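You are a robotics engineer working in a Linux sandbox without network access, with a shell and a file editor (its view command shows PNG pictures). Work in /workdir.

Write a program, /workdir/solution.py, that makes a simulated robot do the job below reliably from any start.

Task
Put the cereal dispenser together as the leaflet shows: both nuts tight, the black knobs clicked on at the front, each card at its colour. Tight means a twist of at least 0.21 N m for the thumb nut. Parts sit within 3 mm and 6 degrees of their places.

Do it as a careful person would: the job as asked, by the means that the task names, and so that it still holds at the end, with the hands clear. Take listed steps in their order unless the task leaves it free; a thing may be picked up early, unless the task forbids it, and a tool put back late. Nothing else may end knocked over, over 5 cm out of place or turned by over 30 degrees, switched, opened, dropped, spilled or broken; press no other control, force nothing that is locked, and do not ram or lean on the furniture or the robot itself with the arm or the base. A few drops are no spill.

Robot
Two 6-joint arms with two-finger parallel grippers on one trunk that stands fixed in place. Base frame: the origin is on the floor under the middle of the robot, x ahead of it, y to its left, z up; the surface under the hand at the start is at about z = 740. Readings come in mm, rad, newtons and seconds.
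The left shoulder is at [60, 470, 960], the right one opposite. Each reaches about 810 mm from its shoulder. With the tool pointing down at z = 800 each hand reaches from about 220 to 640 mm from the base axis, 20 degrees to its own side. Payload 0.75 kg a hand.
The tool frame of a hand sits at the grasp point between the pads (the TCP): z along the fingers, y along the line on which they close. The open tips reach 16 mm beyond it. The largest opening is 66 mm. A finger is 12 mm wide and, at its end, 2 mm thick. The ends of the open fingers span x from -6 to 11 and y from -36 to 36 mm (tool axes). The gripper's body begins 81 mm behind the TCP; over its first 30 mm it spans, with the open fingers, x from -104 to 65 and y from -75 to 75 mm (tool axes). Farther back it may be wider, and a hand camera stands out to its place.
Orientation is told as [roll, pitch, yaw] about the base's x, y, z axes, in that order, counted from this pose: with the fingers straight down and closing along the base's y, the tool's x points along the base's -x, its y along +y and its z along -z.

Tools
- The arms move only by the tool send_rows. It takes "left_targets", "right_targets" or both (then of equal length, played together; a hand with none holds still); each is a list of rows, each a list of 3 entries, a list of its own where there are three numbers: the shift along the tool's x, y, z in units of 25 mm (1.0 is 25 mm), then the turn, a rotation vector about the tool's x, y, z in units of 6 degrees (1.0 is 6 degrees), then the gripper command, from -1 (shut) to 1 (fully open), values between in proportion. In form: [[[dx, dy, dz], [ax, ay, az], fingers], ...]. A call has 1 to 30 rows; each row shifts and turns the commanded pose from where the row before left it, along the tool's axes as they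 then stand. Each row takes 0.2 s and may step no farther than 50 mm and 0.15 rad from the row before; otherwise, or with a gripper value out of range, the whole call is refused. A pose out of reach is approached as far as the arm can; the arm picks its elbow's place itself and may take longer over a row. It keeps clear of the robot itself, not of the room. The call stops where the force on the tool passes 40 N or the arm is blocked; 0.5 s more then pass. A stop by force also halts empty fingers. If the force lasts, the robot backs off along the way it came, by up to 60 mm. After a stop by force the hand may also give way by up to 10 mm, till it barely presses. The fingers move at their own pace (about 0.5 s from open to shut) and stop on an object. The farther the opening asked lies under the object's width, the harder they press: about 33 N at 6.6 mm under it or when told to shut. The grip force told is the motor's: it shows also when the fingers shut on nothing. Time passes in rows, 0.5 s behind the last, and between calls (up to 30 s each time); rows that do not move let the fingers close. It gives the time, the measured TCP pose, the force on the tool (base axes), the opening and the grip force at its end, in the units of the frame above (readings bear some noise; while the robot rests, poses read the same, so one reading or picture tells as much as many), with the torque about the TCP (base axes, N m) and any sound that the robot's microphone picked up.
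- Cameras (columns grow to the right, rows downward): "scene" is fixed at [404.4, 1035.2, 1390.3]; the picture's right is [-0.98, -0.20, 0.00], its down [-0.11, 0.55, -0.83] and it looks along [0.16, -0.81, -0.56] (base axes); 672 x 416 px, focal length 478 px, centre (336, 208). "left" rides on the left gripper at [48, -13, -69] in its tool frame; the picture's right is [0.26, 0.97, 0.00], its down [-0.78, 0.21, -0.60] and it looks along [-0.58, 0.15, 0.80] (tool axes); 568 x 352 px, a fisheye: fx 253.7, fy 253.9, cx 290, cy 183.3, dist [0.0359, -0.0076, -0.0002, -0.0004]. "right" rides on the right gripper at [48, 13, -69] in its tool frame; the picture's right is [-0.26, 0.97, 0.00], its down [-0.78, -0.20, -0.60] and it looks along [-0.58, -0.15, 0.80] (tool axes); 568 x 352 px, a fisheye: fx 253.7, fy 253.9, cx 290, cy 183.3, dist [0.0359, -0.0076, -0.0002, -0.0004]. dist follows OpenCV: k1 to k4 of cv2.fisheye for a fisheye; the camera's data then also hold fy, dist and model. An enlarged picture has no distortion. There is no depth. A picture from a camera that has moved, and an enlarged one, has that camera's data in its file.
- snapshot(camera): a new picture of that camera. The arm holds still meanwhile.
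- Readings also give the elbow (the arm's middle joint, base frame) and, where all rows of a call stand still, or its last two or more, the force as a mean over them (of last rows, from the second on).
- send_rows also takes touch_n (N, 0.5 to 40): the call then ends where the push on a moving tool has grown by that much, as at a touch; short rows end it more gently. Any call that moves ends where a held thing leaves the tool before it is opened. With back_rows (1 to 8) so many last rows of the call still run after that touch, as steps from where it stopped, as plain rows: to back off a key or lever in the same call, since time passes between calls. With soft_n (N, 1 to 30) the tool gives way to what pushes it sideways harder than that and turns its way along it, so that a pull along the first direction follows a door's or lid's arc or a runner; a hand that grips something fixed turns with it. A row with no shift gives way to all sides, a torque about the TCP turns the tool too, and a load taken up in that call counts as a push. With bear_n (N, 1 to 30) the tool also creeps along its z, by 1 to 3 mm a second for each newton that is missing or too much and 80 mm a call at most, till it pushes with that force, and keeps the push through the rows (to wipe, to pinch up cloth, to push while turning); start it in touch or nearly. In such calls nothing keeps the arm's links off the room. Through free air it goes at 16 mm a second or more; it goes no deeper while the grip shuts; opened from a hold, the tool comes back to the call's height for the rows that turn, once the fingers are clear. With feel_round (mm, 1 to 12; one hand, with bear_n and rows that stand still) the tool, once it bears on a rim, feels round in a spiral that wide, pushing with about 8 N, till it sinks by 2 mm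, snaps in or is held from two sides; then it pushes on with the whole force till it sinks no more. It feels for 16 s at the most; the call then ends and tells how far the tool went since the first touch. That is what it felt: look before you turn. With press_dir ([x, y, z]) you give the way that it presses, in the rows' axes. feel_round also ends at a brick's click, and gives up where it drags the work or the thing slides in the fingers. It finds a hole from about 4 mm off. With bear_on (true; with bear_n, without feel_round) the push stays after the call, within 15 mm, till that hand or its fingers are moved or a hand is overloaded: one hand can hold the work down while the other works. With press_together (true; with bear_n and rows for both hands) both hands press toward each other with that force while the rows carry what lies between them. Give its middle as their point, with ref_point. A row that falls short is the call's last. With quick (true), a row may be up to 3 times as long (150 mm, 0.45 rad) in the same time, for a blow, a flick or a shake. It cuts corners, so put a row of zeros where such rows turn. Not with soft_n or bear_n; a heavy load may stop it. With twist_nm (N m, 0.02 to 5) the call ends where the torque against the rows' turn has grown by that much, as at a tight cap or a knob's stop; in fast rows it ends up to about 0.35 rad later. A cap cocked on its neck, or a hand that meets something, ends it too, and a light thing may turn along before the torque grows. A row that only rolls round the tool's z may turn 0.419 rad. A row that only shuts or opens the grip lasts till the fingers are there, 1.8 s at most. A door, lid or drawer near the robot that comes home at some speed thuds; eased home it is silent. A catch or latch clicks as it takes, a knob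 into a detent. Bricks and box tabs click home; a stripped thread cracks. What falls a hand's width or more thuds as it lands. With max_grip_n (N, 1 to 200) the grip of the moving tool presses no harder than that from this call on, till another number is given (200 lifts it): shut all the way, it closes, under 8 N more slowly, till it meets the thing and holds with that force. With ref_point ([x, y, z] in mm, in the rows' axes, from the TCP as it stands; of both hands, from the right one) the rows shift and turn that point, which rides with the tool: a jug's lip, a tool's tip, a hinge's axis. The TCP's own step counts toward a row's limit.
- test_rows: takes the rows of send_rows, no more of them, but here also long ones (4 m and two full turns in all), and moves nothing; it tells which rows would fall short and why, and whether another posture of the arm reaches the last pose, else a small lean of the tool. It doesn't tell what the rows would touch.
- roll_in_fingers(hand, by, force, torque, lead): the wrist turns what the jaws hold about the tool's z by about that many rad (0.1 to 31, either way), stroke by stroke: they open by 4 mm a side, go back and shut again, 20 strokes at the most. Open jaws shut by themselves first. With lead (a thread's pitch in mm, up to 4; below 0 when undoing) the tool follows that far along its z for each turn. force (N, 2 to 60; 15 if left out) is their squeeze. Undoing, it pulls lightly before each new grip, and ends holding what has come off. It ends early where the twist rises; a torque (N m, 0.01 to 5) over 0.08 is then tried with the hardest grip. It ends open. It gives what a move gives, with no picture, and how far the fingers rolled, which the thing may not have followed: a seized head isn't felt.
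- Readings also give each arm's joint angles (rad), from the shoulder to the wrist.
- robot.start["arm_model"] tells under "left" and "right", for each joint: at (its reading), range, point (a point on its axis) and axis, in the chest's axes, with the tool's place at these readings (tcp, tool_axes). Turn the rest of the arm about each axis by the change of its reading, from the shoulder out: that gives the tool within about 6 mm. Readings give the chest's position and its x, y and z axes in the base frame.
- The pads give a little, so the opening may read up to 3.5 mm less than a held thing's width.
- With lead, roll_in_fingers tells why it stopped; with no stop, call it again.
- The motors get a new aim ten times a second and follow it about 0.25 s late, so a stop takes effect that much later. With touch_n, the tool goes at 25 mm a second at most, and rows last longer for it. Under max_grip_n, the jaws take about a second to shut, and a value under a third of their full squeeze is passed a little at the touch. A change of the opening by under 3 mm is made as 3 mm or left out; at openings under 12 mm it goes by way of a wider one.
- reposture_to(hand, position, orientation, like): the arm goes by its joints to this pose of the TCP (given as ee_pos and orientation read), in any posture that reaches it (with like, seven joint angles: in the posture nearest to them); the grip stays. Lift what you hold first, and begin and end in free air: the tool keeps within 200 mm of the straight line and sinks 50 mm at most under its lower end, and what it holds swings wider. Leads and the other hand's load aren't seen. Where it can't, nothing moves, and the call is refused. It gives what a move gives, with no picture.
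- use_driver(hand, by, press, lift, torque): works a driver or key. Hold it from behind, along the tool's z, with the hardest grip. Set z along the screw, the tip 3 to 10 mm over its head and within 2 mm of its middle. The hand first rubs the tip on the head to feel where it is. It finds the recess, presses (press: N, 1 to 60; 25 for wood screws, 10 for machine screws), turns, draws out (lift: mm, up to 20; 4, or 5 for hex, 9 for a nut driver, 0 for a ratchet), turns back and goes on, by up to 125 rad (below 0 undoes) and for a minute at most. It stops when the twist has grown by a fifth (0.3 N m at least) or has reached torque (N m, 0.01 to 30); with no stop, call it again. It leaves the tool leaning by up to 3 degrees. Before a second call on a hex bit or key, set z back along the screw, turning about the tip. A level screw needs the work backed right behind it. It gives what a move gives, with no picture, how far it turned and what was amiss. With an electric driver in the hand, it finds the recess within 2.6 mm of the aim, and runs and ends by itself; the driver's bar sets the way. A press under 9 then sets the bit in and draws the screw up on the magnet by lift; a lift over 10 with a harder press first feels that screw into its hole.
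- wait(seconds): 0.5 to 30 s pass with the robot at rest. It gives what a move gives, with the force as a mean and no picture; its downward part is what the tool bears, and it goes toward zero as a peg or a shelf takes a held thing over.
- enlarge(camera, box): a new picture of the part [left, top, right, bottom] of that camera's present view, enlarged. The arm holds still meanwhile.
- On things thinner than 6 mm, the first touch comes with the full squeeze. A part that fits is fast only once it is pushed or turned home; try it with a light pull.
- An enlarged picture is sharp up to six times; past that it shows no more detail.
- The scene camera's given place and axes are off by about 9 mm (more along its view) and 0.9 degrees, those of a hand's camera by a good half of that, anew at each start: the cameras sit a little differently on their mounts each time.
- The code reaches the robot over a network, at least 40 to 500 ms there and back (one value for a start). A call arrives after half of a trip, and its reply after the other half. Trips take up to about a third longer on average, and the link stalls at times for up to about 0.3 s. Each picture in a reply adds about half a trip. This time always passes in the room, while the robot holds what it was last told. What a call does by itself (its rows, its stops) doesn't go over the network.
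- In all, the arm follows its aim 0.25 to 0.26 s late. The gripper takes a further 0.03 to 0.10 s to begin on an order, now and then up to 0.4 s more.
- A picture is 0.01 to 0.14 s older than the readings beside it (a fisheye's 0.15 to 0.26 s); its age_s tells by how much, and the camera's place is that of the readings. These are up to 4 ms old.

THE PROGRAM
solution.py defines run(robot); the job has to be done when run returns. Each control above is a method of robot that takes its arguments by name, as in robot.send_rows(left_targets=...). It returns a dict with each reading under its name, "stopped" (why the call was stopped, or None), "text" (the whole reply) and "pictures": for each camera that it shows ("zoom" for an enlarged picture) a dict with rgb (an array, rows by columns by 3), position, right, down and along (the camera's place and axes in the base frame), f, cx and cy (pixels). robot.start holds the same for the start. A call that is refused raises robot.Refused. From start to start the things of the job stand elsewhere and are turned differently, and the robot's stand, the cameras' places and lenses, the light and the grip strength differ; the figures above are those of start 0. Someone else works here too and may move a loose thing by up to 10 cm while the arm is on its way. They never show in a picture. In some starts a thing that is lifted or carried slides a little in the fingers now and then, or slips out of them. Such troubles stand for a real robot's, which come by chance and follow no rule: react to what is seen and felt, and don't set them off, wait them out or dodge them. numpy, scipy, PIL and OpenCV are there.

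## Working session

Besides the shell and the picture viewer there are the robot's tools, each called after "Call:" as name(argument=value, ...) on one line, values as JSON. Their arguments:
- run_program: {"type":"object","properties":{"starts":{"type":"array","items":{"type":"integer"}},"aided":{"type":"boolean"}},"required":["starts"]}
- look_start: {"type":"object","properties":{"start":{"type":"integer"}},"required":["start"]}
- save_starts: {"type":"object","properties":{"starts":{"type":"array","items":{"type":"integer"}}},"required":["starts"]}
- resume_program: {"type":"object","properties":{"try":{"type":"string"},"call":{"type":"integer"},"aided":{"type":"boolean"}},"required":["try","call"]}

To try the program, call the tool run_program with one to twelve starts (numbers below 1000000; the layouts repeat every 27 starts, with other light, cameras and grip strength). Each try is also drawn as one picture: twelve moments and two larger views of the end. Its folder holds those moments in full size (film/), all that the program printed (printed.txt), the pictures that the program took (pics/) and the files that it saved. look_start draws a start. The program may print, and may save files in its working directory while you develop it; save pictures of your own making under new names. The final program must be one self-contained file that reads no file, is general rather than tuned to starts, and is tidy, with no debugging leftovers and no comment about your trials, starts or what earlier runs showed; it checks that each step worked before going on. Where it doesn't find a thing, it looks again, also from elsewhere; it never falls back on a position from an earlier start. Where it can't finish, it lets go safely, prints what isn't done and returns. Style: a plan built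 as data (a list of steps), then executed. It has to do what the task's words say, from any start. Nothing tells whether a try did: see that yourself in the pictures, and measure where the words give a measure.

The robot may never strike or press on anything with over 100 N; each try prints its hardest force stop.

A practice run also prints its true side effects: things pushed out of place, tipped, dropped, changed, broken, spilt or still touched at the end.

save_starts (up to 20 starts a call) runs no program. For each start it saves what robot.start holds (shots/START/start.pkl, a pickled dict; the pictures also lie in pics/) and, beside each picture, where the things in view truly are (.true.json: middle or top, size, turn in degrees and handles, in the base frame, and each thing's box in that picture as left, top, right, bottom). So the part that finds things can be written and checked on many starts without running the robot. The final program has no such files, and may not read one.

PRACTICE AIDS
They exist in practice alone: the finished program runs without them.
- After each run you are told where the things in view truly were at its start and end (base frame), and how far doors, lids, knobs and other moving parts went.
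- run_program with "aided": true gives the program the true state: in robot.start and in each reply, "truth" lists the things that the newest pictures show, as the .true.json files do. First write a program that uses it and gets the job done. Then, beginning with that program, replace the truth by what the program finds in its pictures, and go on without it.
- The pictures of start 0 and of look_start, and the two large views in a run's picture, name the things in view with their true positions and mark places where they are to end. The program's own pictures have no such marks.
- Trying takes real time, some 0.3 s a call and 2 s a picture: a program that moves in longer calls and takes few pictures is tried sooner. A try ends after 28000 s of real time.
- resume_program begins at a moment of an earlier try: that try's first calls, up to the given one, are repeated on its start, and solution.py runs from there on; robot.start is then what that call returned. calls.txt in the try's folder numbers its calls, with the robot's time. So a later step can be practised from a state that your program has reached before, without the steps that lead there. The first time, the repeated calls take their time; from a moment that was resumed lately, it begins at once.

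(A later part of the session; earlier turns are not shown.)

```bash
cd /workdir && cat src/e_arm.py
```

```text
# ------------------------------------------------------------------------------------------------
# One arm: its kinematics with calibrated errors, its hand's shape, and moves that allow for friction.
# ------------------------------------------------------------------------------------------------

DOWN = np.diag([-1.0, 1.0, -1.0])
UPPER_ARM, FOREARM, WRIST = np.array([59.55, 0.0, 300.0]), 300.0, 199.7
LOWEST = np.array([-2.0, -1.6, 0.5, -2.95, 0.22, -2.95])
HIGHEST = np.array([2.0, 1.17, 2.95, 2.95, 2.13, 2.95])
WIDE = 66.0
# Standard deviations of an arm's errors: the joints' zeros, the shoulder's pose, the tool's pose, and
# what the joints stray beyond that from one posture to the next.
STRAY = np.array([0.7, 1.0, 1.0, 2.0, 2.0, 2.0]) * 1e-3
SCATTER = np.array([0.9, 0.0, 4.5, 1.5, 2.5, 1.5]) * 1e-3     # of the joints about their aims
SHOULDER = np.eye(6)[1]
ARM_DOUBT = np.r_[np.array([1, 1, 1, 3.5, 3.5, 3.5]) * DEG, [2.0] * 3, [0.3 * DEG] * 3,
                  [1.0] * 3, [0.25 * DEG] * 3, STRAY]


def aimed(yaw, tilt=0.0):
    """The tool's axes: fingers down, then leaning by tilt in the direction yaw, camera trailing."""
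    return rz(yaw) @ ry(-tilt) @ DOWN


def finger_point(side, width, x, z, out=0.0):
    return np.array([x, side * (width / 2 + 0.3 + 0.0962 * (16 - z) + out), z])


def finger_edges(width):
    """The straight edges of both fingers that the hand's camera sees, in the tool's frame."""
    s = Shape(clear=True)
    for k in (-1, 1):
        at = functools.partial(finger_point, k, width)
        s.line(at(7.5, 16, 1.4), at(18.3, -39.6, 20.5))
        s.line(at(7.5, 16), at(18.3, -39.6))
        s.sides([at(7.5, 16), at(-2.5, 16), at(1.15, -2), at(1.15, -2)],
                [at(-2.5, 16), at(-27.3, -53.6), at(-17.1, -53.6), at(9.8, -45.6)])
    return s


@functools.lru_cache(None)
def jaws_shape(width):
    """The solids of the fingers, in the tool's frame."""
    s = Shape()
    for k in (-1, 1):
        tip, waist, root = (16, -2.5, 7.5, 1.6), (-40, -22.5, 18.4, 21), (-81, -30, 24, 22)
        for rings in ((tip, waist), (waist, (-50, -26, 27, 22), root)):
            s.solid([finger_point(k, width, x, z, out) for z, *xs, thick in rings for x in xs for out in (0, thick)])
    return s


@functools.lru_cache(None)
def palm_shape(sign):
    """The solids of the hand's body and its cameras, in the tool's frame."""
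    s = Shape()
    s.block(-25, 25, -78, 78, -112, -81)
    s.block(-32, 32, -32, 32, -225, -112)
    s.block(-104, -30, -24, 24, -150, -81)
    s.block(34, 66, 13 * sign - 17, 13 * sign + 17, -125, -64)
    return s


def link_shapes():
    column, upper, fore = Shape(), Shape(), Shape()
    column.block(-75, 75, -75, 75, -130, 45)
    upper.block(-35, 35, -55, 55, 0, 330)
    upper.block(-35, 95, -55, 55, 265, 335)
    fore.block(-32, 32, -50, 50, -30, 200)
    fore.block(-30, 30, -42, 42, 200, 325)
    return column, upper, fore


LINKS = link_shapes()


class Frame:
    """A pose that is given in its parent's frame, and that pictures correct."""
    size = 6

    def __init__(self):
        self.parent, self.local = None, np.eye(4)

    @property
    def T(self):
        return self.local if self.parent is None else self.parent.T @ self.local

    def slopes(self, pivot):
        return carry(self.T, pivot)

    def nudge(self, by):
        self.local = self.local @ motion(by, np.zeros(3))


class Arm(Frame):
    size = len(ARM_DOUBT)

    def __init__(self, robot, side):
        super().__init__()
        self.robot, self.side = robot, side
        self.sign = 1 if side == "right" else -1
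        self.shoulder = np.array([60.0, -470.0 * self.sign, 960.0])
        self.errors = np.zeros(self.size)
        self.nudge(0.0)
        self.camera, self.held, self.lost = Frame(), None, False
        self.read(robot.start)
        self.opening, self.looked_from = min(WIDE, self.width), self.q
        self.command, self.aim, self.goal = self.reading, self.q, self.q
        self.way, self.edges = np.zeros(6), np.zeros((2, 6))

    @property
    def T(self):
        return self.tool(self.q)

    def nudge(self, by):
        self.errors = self.errors + by
        self.zeros = self.errors[:6] + self.errors[18:]
        self.base, self.tip = motion(self.errors[6:12], self.shoulder), motion(self.errors[12:18], np.zeros(3))

    def read(self, reply):
        roll, pitch, yaw = reply[f"{self.side}_orientation"]
        self.reading = pose(reply[f"{self.side}_ee_pos"], rz(yaw) @ ry(pitch) @ rx(roll) @ DOWN)
        coarse = np.delete(np.array(reply[f"{self.side}_joint angles"], float), 2)
        T, points, axes = self.links(coarse)
        J = np.cross(axes, T[:3, 3] - np.array(points))
        self.q = coarse + J @ np.linalg.solve(J.T @ J + 170 ** 2 * np.eye(3), (self.reading - T)[:3, 3])
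        self.width = reply[f"{self.side}_gripper_width"]
        self.squeeze = reply[f"{self.side}_grasp_force"]
        self.force = np.array(reply[f"{self.side}_ft_force"])
        self.torque = np.array(reply[f"{self.side}_torque"])
        self.reply = reply  #dbg
        return reply

    def lose_aim(self):
        """After a call that set the commanded pose by itself, go on from where it is likely to be."""
        self.way, self.edges, self.lost = np.zeros(6), np.zeros((2, 6)), True
        self.aim = self.q + self.lead(self.q, self.way)
        self.command = self.links(self.aim)[0]

    def links(self, q):
        """The frames at the shoulder, elbow, wrist and tool, and the six axes, without errors."""
        turn = rz(self.sign * q[0])
        elbow = self.shoulder + turn @ ry(q[1]) @ UPPER_ARM
        fore = turn @ ry(q[1] + q[2])
        wrist = elbow + fore[:, 2] * FOREARM
        rolled = fore @ rz(self.sign * q[3])
        R = rolled @ ry(q[4]) @ rz(self.sign * q[5])
        axes = [self.sign * UP, turn[:, 1], turn[:, 1], self.sign * fore[:, 2], rolled[:, 1], self.sign * R[:, 2]]
        return pose(wrist + R[:, 2] * WRIST, R), [self.shoulder, self.shoulder, elbow, wrist, wrist, wrist], axes

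    def tool(self, q):
        """Where the tool truly is at these joint readings."""
        return self.base @ self.links(q + self.zeros)[0] @ self.tip

    def bodies(self, q, width):
        """The solids of the jaws, the palm and the links, as (shape, pose)."""
        q = q + self.zeros
        T, points, _ = self.links(q)
        turn = rz(self.sign * q[0])
        poses = pose(points[0], turn), pose(points[0], turn @ ry(q[1])), pose(points[2], turn @ ry(q[1] + q[2]))
        T = self.base @ T @ self.tip
        return [(jaws_shape(2 * round(width / 2)), T), (palm_shape(self.sign), T), *zip(LINKS, poses)]

    def slopes(self, pivot):
        """How the tool moves about the pivot with each of the errors; the first six are the joints."""
        T, points, axes = self.links(self.q + self.zeros)
        joints = np.vstack([np.cross(axes, pivot - np.array(points)).T, np.array(axes).T])
        return np.hstack([joints, carry(pose(self.shoulder), pivot), carry(T, pivot), joints])

    def solve(self, T):
        """The joint readings at which the tool truly is at T, or None."""
        T = inv(self.base) @ T @ inv(self.tip)
        x, y, z = T[:3, 3] - T[:3, 2] * WRIST - self.shoulder
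        upper, crook = norm(UPPER_ARM), math.atan2(UPPER_ARM[0], UPPER_ARM[2])
        c = (x * x + y * y + z * z - upper ** 2 - FOREARM ** 2) / (2 * upper * FOREARM)
        if abs(c) >= 1:
            return None
        bend, turn = math.acos(c), math.atan2(y, x)
        lean = math.atan2(math.hypot(x, y), z) - math.atan2(FOREARM * math.sin(bend), upper + FOREARM * c)
        M = (rz(turn) @ ry(lean + bend)).T @ T[:3, :3]
        q = np.array([self.sign * turn, lean - crook, bend + crook, self.sign * math.atan2(M[1, 2], M[0, 2]),
                      math.acos(min(1, max(-1, M[2, 2]))), self.sign * math.atan2(M[2, 1], -M[2, 0])])
        q -= self.zeros
        return q if np.all(q >= LOWEST) and np.all(q <= HIGHEST) else None

    def line(self, q, T, step=12.0):
        """Joint readings along the straight line from the tool's pose at q to T, or None."""
        start = self.tool(q)
        length, turn = apart(start, T)
        count = max(1, math.ceil(max(length, 120 * turn) / step))
        path = [q] + [self.solve(blend(start, T, k / count)) for k in range(1, count + 1)]
        if any(p is None for p in path) or np.abs(np.diff(path, axis=0)).max() > 0.6:
            return None
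        return path[1:]

    def lead(self, q, way):
        """How far each joint's command has to lead it while it moves that way."""
        out = norm((self.links(q)[1][3] - self.shoulder)[:2])
        band = np.array([0.003, 0.004 + 3.4e-5 * out, 0.009, 0.004, 0.005, 0.003])
        learnt = np.where(way > 0, self.edges[1], np.where(way < 0, self.edges[0], self.edges.mean(0)))
        return np.array([0, -5.3e-5 * out, -0.004, 0, 0, 0]) + way * band + learnt

    def rows(self, aims, opening):
        """Rows that take the commanded pose through these joint aims."""
        rows = []
        for aim in aims:
            start, end = self.command, self.links(aim)[0]
            length, turn = apart(start, end)
            count = max(1, math.ceil(max(length / 49, turn / 0.148)))
            for k in range(1, count + 1):
                T = blend(start, end, k / count)
                D = inv(self.command) @ T
                rows.append([list(D[:3, 3] / 25), list(rotvec(D[:3, :3]) / (6 * DEG)), opening / 33 - 1])
                self.command = T
        self.aim, self.opening = aims[-1], opening
        return rows

    def send(self, rows, **options):
        for first in range(0, len(rows), 30):
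            reply = self.read(self.robot.send_rows(**{f"{self.side}_targets": rows[first:first + 30]}, **options))
            if reply["stopped"]:
                self.lose_aim()
                return reply["stopped"]
        return None

    def paced(self, path, speed):
        """The path in rows of 0.2 s at this speed (mm/s), with a gentle start and end."""
        fine = np.vstack([np.linspace(a, b, 2 + int(np.abs(b - a).max() / 0.05))[1:] for a, b in zip(path, path[1:])])
        fine = np.vstack([path[:1], fine])
        poses = [self.links(q)[0] for q in fine]
        steps = [max(length, 330 * turn) + 1e-9 for length, turn in map(apart, poses, poses[1:])]
        along = np.r_[0, np.cumsum(np.maximum(steps, 220 * np.abs(np.diff(fine, axis=0)).max(1)))]
        marks, left, step = [], along[-1], min(3.0, speed / 5)
        while left > 0:
            marks.append(left)
            left -= min(step, max(12.0, left / 2))
            step = min(2.2 * step, speed / 5)
        return [np.array([np.interp(m, along, joint) for joint in fine.T]) for m in marks[::-1]]

    def follow(self, path, speed=220.0, opening=None, learn=True, start=None, **options):
        """Move through these joint readings. Tells why the robot stopped short, or None."""
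        start = last = self.q if start is None else start
        self.goal, aims = path[-1], []
        for q in self.paced(np.array([start, *path]), speed):
            moves = np.abs(q - last) > 0.0009
            self.way = np.where(moves, np.sign(q - last), self.way)
            last = np.where(moves, q, last)
            aims.append(q + self.lead(q, self.way))
        stopped = self.send(self.rows(aims + aims[-1:] * 2, self.opening if opening is None else opening), **options)
        if learn and not stopped:
            miss = np.clip(path[-1] - self.q, -0.02, 0.02)
            far = np.abs(self.q - start).max() > 0.12
            for row, way in enumerate((-1, 1)):
                self.edges[row] += miss * np.where(self.way == way, 0.5, 0.45 if far else 0.2)
        return stopped

    def settle(self, T, tolerance=1.0, point=(0, 0, 16), tries=5):
        """Correct the last move till the point (tool axes) is where it would be with the tool at T."""
        q = self.solve(T)
        for left in range(tries, -1, -1):
            now = self.T
            miss = apply(now, point) - apply(T, point)
            miss = max(norm(miss[:2]), abs(miss[2]) / 2.5, 60 * apart(now, T)[1])
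            if miss < tolerance or not left or q is None or self.follow([q], 60):
                return miss

    def jog(self, steps, learn=True):
        """Turn some joints by these steps in one row, while friction holds the others."""
        self.goal, self.way = self.q + steps, np.sign(steps)
        stopped = self.send(self.rows([self.goal + self.lead(self.goal, self.way)] * 3, self.opening))
        if learn and not stopped:
            self.edges += np.clip(self.goal - self.q, -0.01, 0.01) * np.where(self.way == [[1], [-1]], 0.15, 0.35)
        return stopped

    def lower(self, by, learn=False):
        """Lower the hand by its shoulder joint alone, which keeps it on a known arc."""
        return self.jog(SHOULDER * by / norm((self.T[:3, 3] - self.shoulder)[:2]), learn)

    def poise(self, T, point, radius, tolerance=0.45, tries=6):
        """Trim the joints till lowering by a few mm would take the point (tool axes) to where it is at T."""
        weights = np.array([1, 1, 1, 30, 30, radius])
        choices = [np.array(c) for c in itertools.product((0, 1), (1,), *[(0, 1)] * 4)]
        for left in range(tries, -1, -1):
            pivot = apply(self.T, point)
            J, miss = weights[:, None] * self.slopes(pivot)[:, :6], weights * twist_of(T @ inv(self.T), pivot)
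            options = [np.linalg.lstsq(J * c, miss, rcond=1e-9)[0] * c for c in choices]
            misses = norm(options @ J.T - miss, axis=1)
            steps = options[np.argmin(np.hypot(misses, 0.4 * norm(choices * SCATTER * norm(J[:2], axis=0), axis=1)))]
            steps = options[0] if misses[0] < tolerance or not left else steps
            height = -steps[1] * J[2, 1]
            steps[1] = 0 if 2 < height < 8 else (height - 4.5) / -J[2, 1]
            note("poise", round(misses[0], 2), round(height, 1), (1000 * steps).round(), level=2)  #dbg
            if not left or not steps.any() or self.jog(steps):
                return misses[0]

    def roll(self, by, step, **options):
        """Turn the tool about its own z, in rows of at most this step."""
        count = math.ceil(abs(by) / step + 1e-6)
        self.command, self.aim = self.command @ pose(R=rz(by)), self.aim + [0, 0, 0, 0, 0, self.sign * by]
        return self.send([[[0, 0, 0], [0, 0, by / count / (6 * DEG)], self.opening / 33 - 1]] * count, **options)

    def grip(self, opening, **options):
        self.send(self.rows([self.aim], opening), **options)
        return self.width

    def rest(self, seconds=0.5):
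        return self.read(self.robot.wait(seconds=seconds))

    def restate(self):
        """Tell the robot anew where the hand, free in the air, is to be, so that the command is known."""
        self.lose_aim()
        angles = list(Rotation.from_matrix(self.command[:3, :3] @ DOWN).as_euler("xyz"))
        self.read(self.robot.reposture_to(hand=self.side, position=list(self.command[:3, 3]), orientation=angles,
                                          like=list(np.insert(self.q, 2, 0.0))))
        self.lost = False
```

```bash
cd /workdir && cat src/d_vision.py src/f_world.py
```

```text
# ------------------------------------------------------------------------------------------------
# Vision: find shapes on the table, and fit their edges to pictures.
# ------------------------------------------------------------------------------------------------


class View:
    """A picture with its camera's pose T. Blinds are (shape, pose in the camera's frame)."""

    def __init__(self, picture, camera=None):
        self.picture, self.camera, self.blinds = picture, camera, []
        self.q = self.stray = None
        self.rgb = np.ascontiguousarray(picture["rgb"])
        self.height, self.width = self.rgb.shape[:2]
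        u, _, v = np.linalg.svd(np.array([picture[k] for k in ("right", "down", "along")]).T)
        self.told = pose(picture["position"], u @ v)
        self.T = self.told if camera is None else camera.T
        self.f, self.fisheye = float(picture["f"]), picture.get("model") == "fisheye"
        self.levels = {}

    def tones(self, level=0):
        """The picture on a scale that lifts dark tones, smoothed for steps of 2 ** level pixels."""
        if level not in self.levels:
            if level == 0:
                self.levels[0] = cv2.GaussianBlur(np.log(self.rgb.astype(np.float32) + 22), (0, 0), 0.7)
            else:
                self.levels[level] = cv2.GaussianBlur(self.tones(), (0, 0), 0.5 * 2 ** level)
        return self.levels[level]

    def project(self, points):
        c = (np.asarray(points, float) - self.T[:3, 3]) @ self.T[:3, :3]
        p = self.picture
        if self.fisheye:
            r = np.hypot(c[..., 0], c[..., 1]) + 1e-9
            t = np.arctan2(r, c[..., 2])
            k = p["dist"]
            s = t * (1 + t * t * (k[0] + t * t * (k[1] + t * t * (k[2] + t * t * k[3])))) / r
            s = np.where(t < 1.06, s, 1e3)
            return np.stack([p["f"] * s * c[..., 0] + p["cx"], p["fy"] * s * c[..., 1] + p["cy"]], -1) - PIXEL
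        z = np.maximum(c[..., 2], 1e-3)
        return np.stack([self.f * c[..., 0] / z + p["cx"], self.f * c[..., 1] / z + p["cy"]], -1)

    def inside(self, uv, border=3):
        return ((uv[..., 0] > border) & (uv[..., 0] < self.width - 1 - border)
                & (uv[..., 1] > border) & (uv[..., 1] < self.height - 1 - border))

    def sees(self, points, own=(), others=()):
        """Which points are in the picture and not hidden by these (shape, pose) pairs."""
        seen = self.inside(self.project(points))
        blinds = [(shape, self.T @ T, 1.5) for shape, T in self.blinds]
        for shape, T, margin in [(*o, -0.35) for o in own] + blinds + [(*o, 0.8) for o in others]:
            if seen.any() and not shape.clear:
                back = inv(T)
                seen[seen] = ~shape.hides(apply(back, self.T[:3, 3]), apply(back, points[seen]), margin)
        return seen

    def read(self, image, uv):
        flat = np.clip(uv, -1e4, 1e4).reshape(-1, uv.shape[-2], 2).astype(np.float32)
        got = cv2.remap(image, flat, None, cv2.INTER_LINEAR, borderMode=cv2.BORDER_REPLICATE)
        return got.reshape(uv.shape[:-1] + image.shape[2:])

    def colour(self, points, own, others):
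        """The median colour at those of a body's points that can be seen, or None."""
        points = points[self.sees(points, [own], others)]
        return np.median(self.read(self.rgb, self.project(points)), 0) if len(points) > 2 else None

    def edge_points(self, bodies, others, most):
        """Points spread evenly over the visible edges, with the edges' directions."""
        eye = self.T[:3, 3]
        ends = np.concatenate([apply(T, shape.segments(apply(inv(T), eye))) for shape, T in bodies])
        steps = np.linspace(0, 1, 9)[None, :, None]
        fine = ends[:, :1] + (ends[:, 1:] - ends[:, :1]) * steps
        uv = self.project(fine)
        pixels = np.minimum(norm(np.diff(uv, axis=1), axis=2), 300)
        pixels *= self.inside(uv[:, 1:], -60) | self.inside(uv[:, :-1], -60)
        total = np.cumsum(pixels.ravel())
        if total[-1] < 30:
            return np.zeros((0, 3)), np.zeros((0, 3))
        marks = np.arange(1.5, total[-1], max(3.0, total[-1] / most))
        piece = np.searchsorted(total, marks)
        share = 1 - (total[piece] - marks) / pixels.ravel()[piece]
        edge = piece // 8
        way = ends[edge, 1] - ends[edge, 0]
        points = ends[edge, 0] + way * ((piece % 8 + share) / 8)[:, None]
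        seen = self.sees(points, bodies, others)
        return points[seen], (way / norm(way, axis=1, keepdims=True))[seen]

    def gauge(self, points, ways, pivot):
        """Pixels, edge normals, and how far each point moves along its normal with a twist."""
        uv = self.project(points)
        slope = np.stack([self.project(points + 0.05 * e) - uv for e in np.eye(3)], 2) / 0.05
        tangent = np.einsum("nij,nj->ni", slope, ways)
        tangent /= norm(tangent, axis=1, keepdims=True) + 1e-9
        normal = tangent[:, ::-1] * [1, -1]
        pull = np.clip(np.einsum("ni,nij->nj", normal, slope), -60, 60)
        return uv, normal, np.c_[pull, np.cross(points - pivot, pull)]

    def crossings(self, uv, normal, reach, level, keep=5):
        """The strongest picture edges along each normal: their offsets (pixels) and strengths."""
        step = 2 ** level
        k = np.arange(-reach - 2, reach + 3) * step
        tangent = normal[:, ::-1] * [-1, 1]
        line = uv[:, None] + k[None, :, None] * normal[:, None]
        rows = [self.read(self.tones(level), line + s * step * tangent[:, None]) for s in (-2, -1, 0, 1, 2)]
        mean = sum(rows) / 5
        across = norm(mean[:, 2:] - mean[:, :-2], axis=2)
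        lengthwise = norm(rows[4] + rows[3] - rows[1] - rows[0], axis=2)[:, 1:-1] / 3
        a, b, c = across[:, :-2], across[:, 1:-1], across[:, 2:]
        backdrop = cv2.blur(across, (11, 1))[:, 1:-1]
        power = np.maximum(0, np.minimum(b - 1.6 * lengthwise[:, 1:-1], 2 * (b - 0.8 * backdrop)) - 0.004)
        strength = power / (power + 0.03) * ((b > a) & (b >= c) & self.inside(line[:, 2:-2], 1))
        offset = k[2:-2] + step * np.clip((a - c) / (2 * (a - 2 * b + c) - 1e-9), -0.5, 0.5)
        best = np.argsort(-strength, axis=1)[:, :keep]
        return np.take_along_axis(offset, best, 1), np.take_along_axis(strength, best, 1)


PIXEL = 0.5


@dataclass
class Fit:
    move: np.ndarray        # the rigid motion that lays the bodies onto the pictures
    info: np.ndarray        # what the pictures alone tell about a twist about the pivot
    twist: np.ndarray       # the twist that the pictures alone ask for, times info
    match: float            # mean strength of the picture edges right under the model's edges
    count: int              # how many edge points were looked at
    firm: float = 0.0       # the match of those edges that fix the worst matched direction


def fit(views, bodies, pivot, cov, others=(), most=700, starts=24):
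    """Move the bodies (shape, pose) as one, within the covariance, onto the pictures' edges."""
    rng = np.random.default_rng(1)
    values, vectors = np.linalg.eigh(cov)
    root = vectors * np.sqrt(np.maximum(values, 1e-12))
    z = np.zeros(6)
    scale = 1.0
    for stage in range(4):
        move = motion(root @ z, pivot)
        placed = [(shape, move @ T) for shape, T in bodies]
        parts = []
        for view in views:
            points, ways = view.edge_points(placed, others, most if stage else most * 2 // 3)
            if len(points) < 6:
                continue
            uv, normal, J = view.gauge(points, ways, apply(move, pivot))
            doubt = scale * float(np.percentile(norm(J @ root, axis=1), 70))
            wanted = 2.8 * doubt + 3 if stage < 2 else 5
            level = int(np.clip(math.ceil(math.log2(wanted / 30)), 0, 3))
            offset, strength = view.crossings(uv, normal, int(min(40, wanted / 2 ** level + 2)), level)
            blur = np.hypot(0.8 * 2 ** level, 0.22 * norm(J[:, :3], axis=1))
            parts.append((J, offset, strength, blur, np.full(len(J), doubt)))
        if not parts:
            return Fit(np.eye(4), np.zeros((6, 6)), np.zeros(6), 0.0, 0)
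        J, offset, strength, blur, doubt = (np.concatenate(p) for p in zip(*parts))
        G = J @ root
        share = min(0.25, 60 / len(J))

        def assign(steps, width):
            miss = (offset - (steps @ G.T)[..., None]).astype(np.float32)
            return miss, strength * np.exp(-0.5 * (miss / width[:, None].astype(np.float32)) ** 2)

        def worth(steps, width):
            return share * assign(steps, width)[1].max(2).sum(1) - 0.25 * ((steps + z) ** 2).sum(1)

        steps = np.zeros((1, 6))
        widths = [1.6 * blur, blur, blur, blur]
        if stage < 2:
            wide = np.maximum(0.3 * doubt, 1.5 * blur)
            trials = rng.normal(size=(12 * starts, 6)) * scale * rng.uniform(0.4, 1.3, (12 * starts, 1))
            steps = np.vstack([steps, trials[np.argsort(-worth(trials, wide))[:starts >> stage]]])
            widths = [wide ** (1 - t) * blur ** t for t in (0, 0, 0.2, 0.4, 0.6, 0.8, 1, 1)]
        for width in widths:
            miss, near = assign(steps, width)
            near = near ** 2
            total = near.sum(2)
            pull = (near * miss).sum(2) / (total + 1e-9)
            weight = share * total / (total + 0.05) / width ** 2
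            H = np.einsum("mn,ni,nj->mij", weight, G, G, optimize=True) + np.eye(6)
            steps = steps + 1.3 * np.linalg.solve(H, ((weight * pull) @ G - steps - z)[..., None])[..., 0]
        best = steps[np.argmax(worth(steps, blur))]
        z = z + best
        scale *= 0.35
    info = (J.T * weight[0]) @ J
    twist = root @ z
    under = assign(best[None], blur)[1].max(2)[0]
    shares = np.square(J[:, :3] / (norm(J[:, :3], axis=1, keepdims=True) + 1e-9) @ bodies[0][1][:3, :3]).T
    firm = ((shares @ under + 4 * under.mean()) / (shares.sum(1) + 4)).min()
    return Fit(motion(twist, pivot), info, info @ twist + np.linalg.pinv(root.T) @ z, float(under.mean()), len(J), float(firm))


class Floor:
    """The edges that some views show on level planes over a window (x0, x1, y0, y1) of the table."""

    def __init__(self, views, window, cell=2.0, others=()):
        self.views, self.cell, self.others, self.fields = views, cell, others, {}
        self.xs, self.ys = np.arange(window[0], window[1], cell), np.arange(window[2], window[3], cell)

    def field(self, z):
        """Edge strength times the cosine and sine of twice the direction, z over the table."""
        if z in self.fields:
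            return self.fields[z]
        size = len(self.xs), len(self.ys)
        xs, ys = (v[0] + self.cell * (1.5 + 4 * np.arange(-(-len(v) // 4))) for v in (self.xs, self.ys))
        grid = np.stack([*np.meshgrid(xs, ys), np.full((len(ys), len(xs)), TABLE + z)], -1)
        total, weights = np.zeros((size[1], size[0], 2), np.float32), np.full(size[::-1], 0.25, np.float32)

        def fine(coarse):
            return cv2.resize(coarse.astype(np.float32), None, fx=4, fy=4)[:size[1], :size[0]]

        for view in self.views:
            seen = view.sees(grid.reshape(-1, 3), others=self.others).reshape(grid.shape[:2])
            seen = cv2.erode(seen.astype(np.uint8), np.ones((3, 3), np.uint8))
            if seen.sum() < 4:
                continue
            rays = grid - view.T[:3, 3]
            pixels = self.cell * view.f * np.abs(rays[..., 2]) ** 0.5 / norm(rays, axis=2) ** 1.5
            level = int(np.clip(round(math.log2(np.median(pixels[seen > 0]))), 0, 2))
            image = view.read(view.tones(level), fine(view.project(grid)))
            gx, gy = cv2.Sobel(image, cv2.CV_32F, 1, 0, scale=0.25), cv2.Sobel(image, cv2.CV_32F, 0, 1, scale=0.25)
            a, b = (cv2.transform(m, np.ones((1, 3), np.float32)) for m in (gx * gx - gy * gy, 2 * gx * gy))
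            square = cv2.magnitude(a, b) + 1e-9
            power = np.maximum(0, np.sqrt(square) - 0.9 * cv2.blur(np.sqrt(square), (7, 7)) - 0.002)
            weight = fine(seen * np.minimum(1, pixels) ** 2)
            total += cv2.merge([a, b]) * (weight * power / (power + 0.02) / square)[..., None]
            weights += weight
        self.fields[z] = cv2.split(cv2.GaussianBlur(total / weights[..., None], (0, 0), 0.9))
        return self.fields[z]

    def search(self, kind, count):
        """The likeliest upright poses of such a thing on the table, best first, with their scores."""
        ends = np.array(kind.shape.outline, float)
        reach = norm(ends[..., :2], axis=2).max()
        pad = int(reach / self.cell) + 2
        length = norm(ends[:, 1] - ends[:, 0], axis=1)
        marks = (np.arange(72) + 0.5) * length.sum() / 72
        edge = np.searchsorted(np.cumsum(length), marks)
        way = (ends[edge, 1] - ends[edge, 0]) / length[edge, None]
        points = ends[edge, 1] - way * (np.cumsum(length)[edge] - marks)[:, None]
        heights = 3 * (points[:, 2] / 3).round()
        fields = {z: [np.pad(part, pad) for part in self.field(z)] for z in np.unique(heights)}
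        rows, columns = len(self.ys), len(self.xs)
        best, best_yaw = np.full((rows, columns), -1e9, np.float32), np.zeros((rows, columns), np.float32)
        first, span = (-110 * DEG, 40 * DEG) if kind is LEAFLET else (0, kind.period)
        turns = max(1, math.ceil(span * reach / (2.6 * self.cell)))
        for yaw in first + np.arange(turns) * span / turns:
            total = np.zeros((rows, columns), np.float32)
            cells = np.rint(points @ rz(yaw).T / self.cell).astype(int) + pad
            phase = 2 * (np.arctan2(way[:, 1], way[:, 0]) + yaw) + math.pi
            for (i, j, _), z, a in zip(cells, heights, phase):
                for part, factor in zip(fields[z], (math.cos(a), math.sin(a))):
                    cv2.scaleAdd(part[j:j + rows, i:i + columns], factor, total, total)
            best_yaw[total > best] = yaw
            best = np.maximum(best, total)
        found = []
        for _ in range(count):
            j, i = np.unravel_index(np.argmax(best), best.shape)
            found.append((float(best[j, i]) / len(points), on_table(self.xs[i], self.ys[j], float(best_yaw[j, i]))))
            cv2.circle(best, (int(i), int(j)), int(np.clip(0.4 * reach, 16, 60) / self.cell), -1e9, -1)
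        return found
# ------------------------------------------------------------------------------------------------
# What the program believes: one Kalman filter over the arms' errors, the cameras and the things.
# ------------------------------------------------------------------------------------------------

ON_TABLE = np.array([1.0, 1.0, 0.0]), np.array([0.0, 0.0, 1.0])     # how a resting thing can shift and turn


class Thing(Frame):
    def __init__(self, kind):
        super().__init__()
        self.kind, self.seat, self.grip, self.bitten = kind, None, None, False

    @property
    def body(self):
        return self.kind.shape, self.T

    @property
    def middle(self):
        return apply(self.T, self.kind.shape.middle)

    @property
    def footprint(self):
        return self.kind.footprint(self.T)


def doubts(shift, turn):
    return np.r_[np.broadcast_to(shift, 3), np.broadcast_to(turn, 3) * DEG]


class World:
    def __init__(self, robot):
        self.robot = robot
        self.arms = self.left, self.right = Arm(robot, "left"), Arm(robot, "right")
        self.scene = Frame()
        self.mounts = {arm.side: inv(arm.reading) @ View(robot.start["pictures"][arm.side]).told for arm in self.arms}
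        self.reset()

    def reset(self):
        """Know nothing but what the robot tells."""
        self.frames, self.P = [], np.zeros((0, 0))
        self.things, self.table = [], None
        self.gauged = dict.fromkeys(self.mounts, False)
        self.put(self.scene, None, View(self.robot.start["pictures"]["scene"]).told, (9, 9, 16), 0.9)
        for arm in self.arms:
            arm.nudge(-arm.errors)
            self.admit(arm, ARM_DOUBT)
            self.put(arm.camera, arm, arm.T @ self.mounts[arm.side], (4.5, 4.5, 9), 0.45)

    def block(self, frame):
        first = sum(f.size for f in self.frames[:self.frames.index(frame)])
        return slice(first, first + frame.size)

    def admit(self, frame, sigmas):
        """Give the frame these standard deviations, unrelated to all else."""
        if frame not in self.frames:
            self.frames.append(frame)
            self.P = np.pad(self.P, (0, frame.size))
        at = self.block(frame)
        self.P[at], self.P[:, at] = 0, 0
        self.P[at, at] = np.diag(np.square(sigmas))

    def put(self, frame, parent, T, shift, turn):
        """Believe the frame to be at T and to ride with the parent, within mm and degrees in its own axes."""
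        frame.parent, frame.local = parent, T if parent is None else inv(parent.T) @ T
        self.admit(frame, doubts(shift, turn))

    def rest(self, thing, T, shift, turn):
        """Believe the thing to stand on the table at T."""
        self.put(thing, None, on_table(T[0, 3], T[1, 3], yaw_of(T)), shift * ON_TABLE[0] + [0, 0, 0.2],
                 turn * ON_TABLE[1] + [0.05, 0.05, 0])
        if thing not in self.things:
            self.things.append(thing)
        return thing

    def loosen(self, frame, shift, turn, about=None):
        """Allow that the frame has moved by about so many mm and degrees, in its own axes or in these."""
        at = self.block(frame)
        self.P[at, at] += spread(np.eye(4) if about is None else inv(frame.T) @ about, shift, turn, np.zeros(3))

    def stray(self, arm):
        """The more an arm has moved since the last picture, the less is known of how it strays."""
        moved = np.abs(arm.q - arm.looked_from).max()
        if moved > 0.002:
            kept = 0.85 * math.exp(-moved / 0.5)
            at = slice(self.block(arm).stop - 6, self.block(arm).stop)
            self.P[at] *= kept
            self.P[:, at] *= kept
            self.P[at, at] += np.diag((1 - kept ** 2) * STRAY ** 2)
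            arm.nudge(np.r_[np.zeros(18), (kept - 1) * arm.errors[18:]])
            arm.looked_from = arm.q

    def slopes(self, frame, pivot):
        H = np.zeros((6, len(self.P)))
        while frame is not None:
            if frame in self.frames:
                H[:, self.block(frame)] = frame.slopes(pivot)
            frame = frame.parent
        return H

    def doubt(self, frame, other, pivot):
        """The covariance of the frame's pose as seen from the other, and its slopes."""
        H = self.slopes(frame, pivot) - self.slopes(other, pivot)
        return H @ self.P @ H.T, H

    def learn(self, H, found, floor):
        """Take in a fit, trusting it no more than to the floor's standard deviations."""
        S = H @ self.P @ H.T + np.diag(floor ** 2)
        gain = self.P @ H.T @ np.linalg.inv(np.eye(6) + found.info @ S)
        change = gain @ found.twist
        self.P -= gain @ found.info @ H @ self.P
        self.P = (self.P + self.P.T) / 2
        for frame in self.frames:
            frame.nudge(change[self.block(frame)])

    def of(self, kind):
        return [thing for thing in self.things if thing.kind is kind]

    def riding(self, thing):
        """The things that sit on this one, directly or not."""
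        return [t for child in self.things if child.parent is thing for t in (child, *self.riding(child))]

    def other(self, arm):
        return self.left if arm is self.right else self.right

    def bodies(self, but=()):
        return [thing.body for thing in self.things if thing not in but]

    def view(self, picture, arm=None):
        """A view of the picture that was just taken by this arm's camera, or by the scene camera."""
        for each in self.arms:
            self.stray(each)
        view = View(picture, arm.camera if arm else self.scene)
        if arm:
            view.q, view.stray = arm.q, arm.errors[18:]
        for each in self.arms:
            bodies = each.bodies(each.q, each.width)
            view.blinds += [(shape, inv(view.T) @ T) for shape, T in (bodies[:1] if each is arm else bodies)]
        return view

    def recall(self, view):
        """Bring a view's pose up to date, also if its arm has moved on since."""
        arm = view.camera.parent
        view.T = view.camera.T if arm is None else arm.tool(view.q + view.stray - arm.errors[18:]) @ view.camera.local
        return view

    @contextlib.contextmanager
    def back_at(self, view):
        """Within this, the view's arm counts as being where it took the picture."""
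        arm = view.camera.parent or self.left
        now, arm.q = arm.q, arm.q if view.q is None else view.q
        self.stray(arm)
        view.stray = arm.errors[18:]
        yield self.recall(view)
        view.stray, arm.q = arm.errors[18:], now

    def sight(self, view, things, least=0.3, floor=0.15, **effort):
        """Fit the things, which move as one, to the view, and learn from it if their edges match."""
        with self.back_at(view):
            pivot = np.mean([thing.middle for thing in things], 0)
            cov, H = self.doubt(things[0], view.camera, pivot)
            floors = floor * np.r_[[1.0] * 3, [1 / things[0].kind.shape.radius] * 3]
            found = fit([view], [thing.body for thing in things], pivot, 1.5 * cov + np.diag(4 * floors ** 2),
                        self.bodies(things), **effort)
            if found.match >= least and found.count >= 20:
                self.learn(H, found, floors)
        return found

    def anchor(self, view, thing, T):
        """Take in that the view, as it is posed now, shows the thing at about T, far from where it was expected."""
        seen, before = inv(view.T) @ T, self.P
        for _ in range(4):
            with self.back_at(view):
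                self.P, pivot = before.copy(), thing.middle
                info = np.diag(doubts(1.5, 0.8) ** -2)
                twist = twist_of(view.T @ seen @ inv(thing.T), pivot)
                self.learn(self.doubt(thing, view.camera, pivot)[1], Fit(None, info, info @ twist, 1, 0), np.zeros(6))
```

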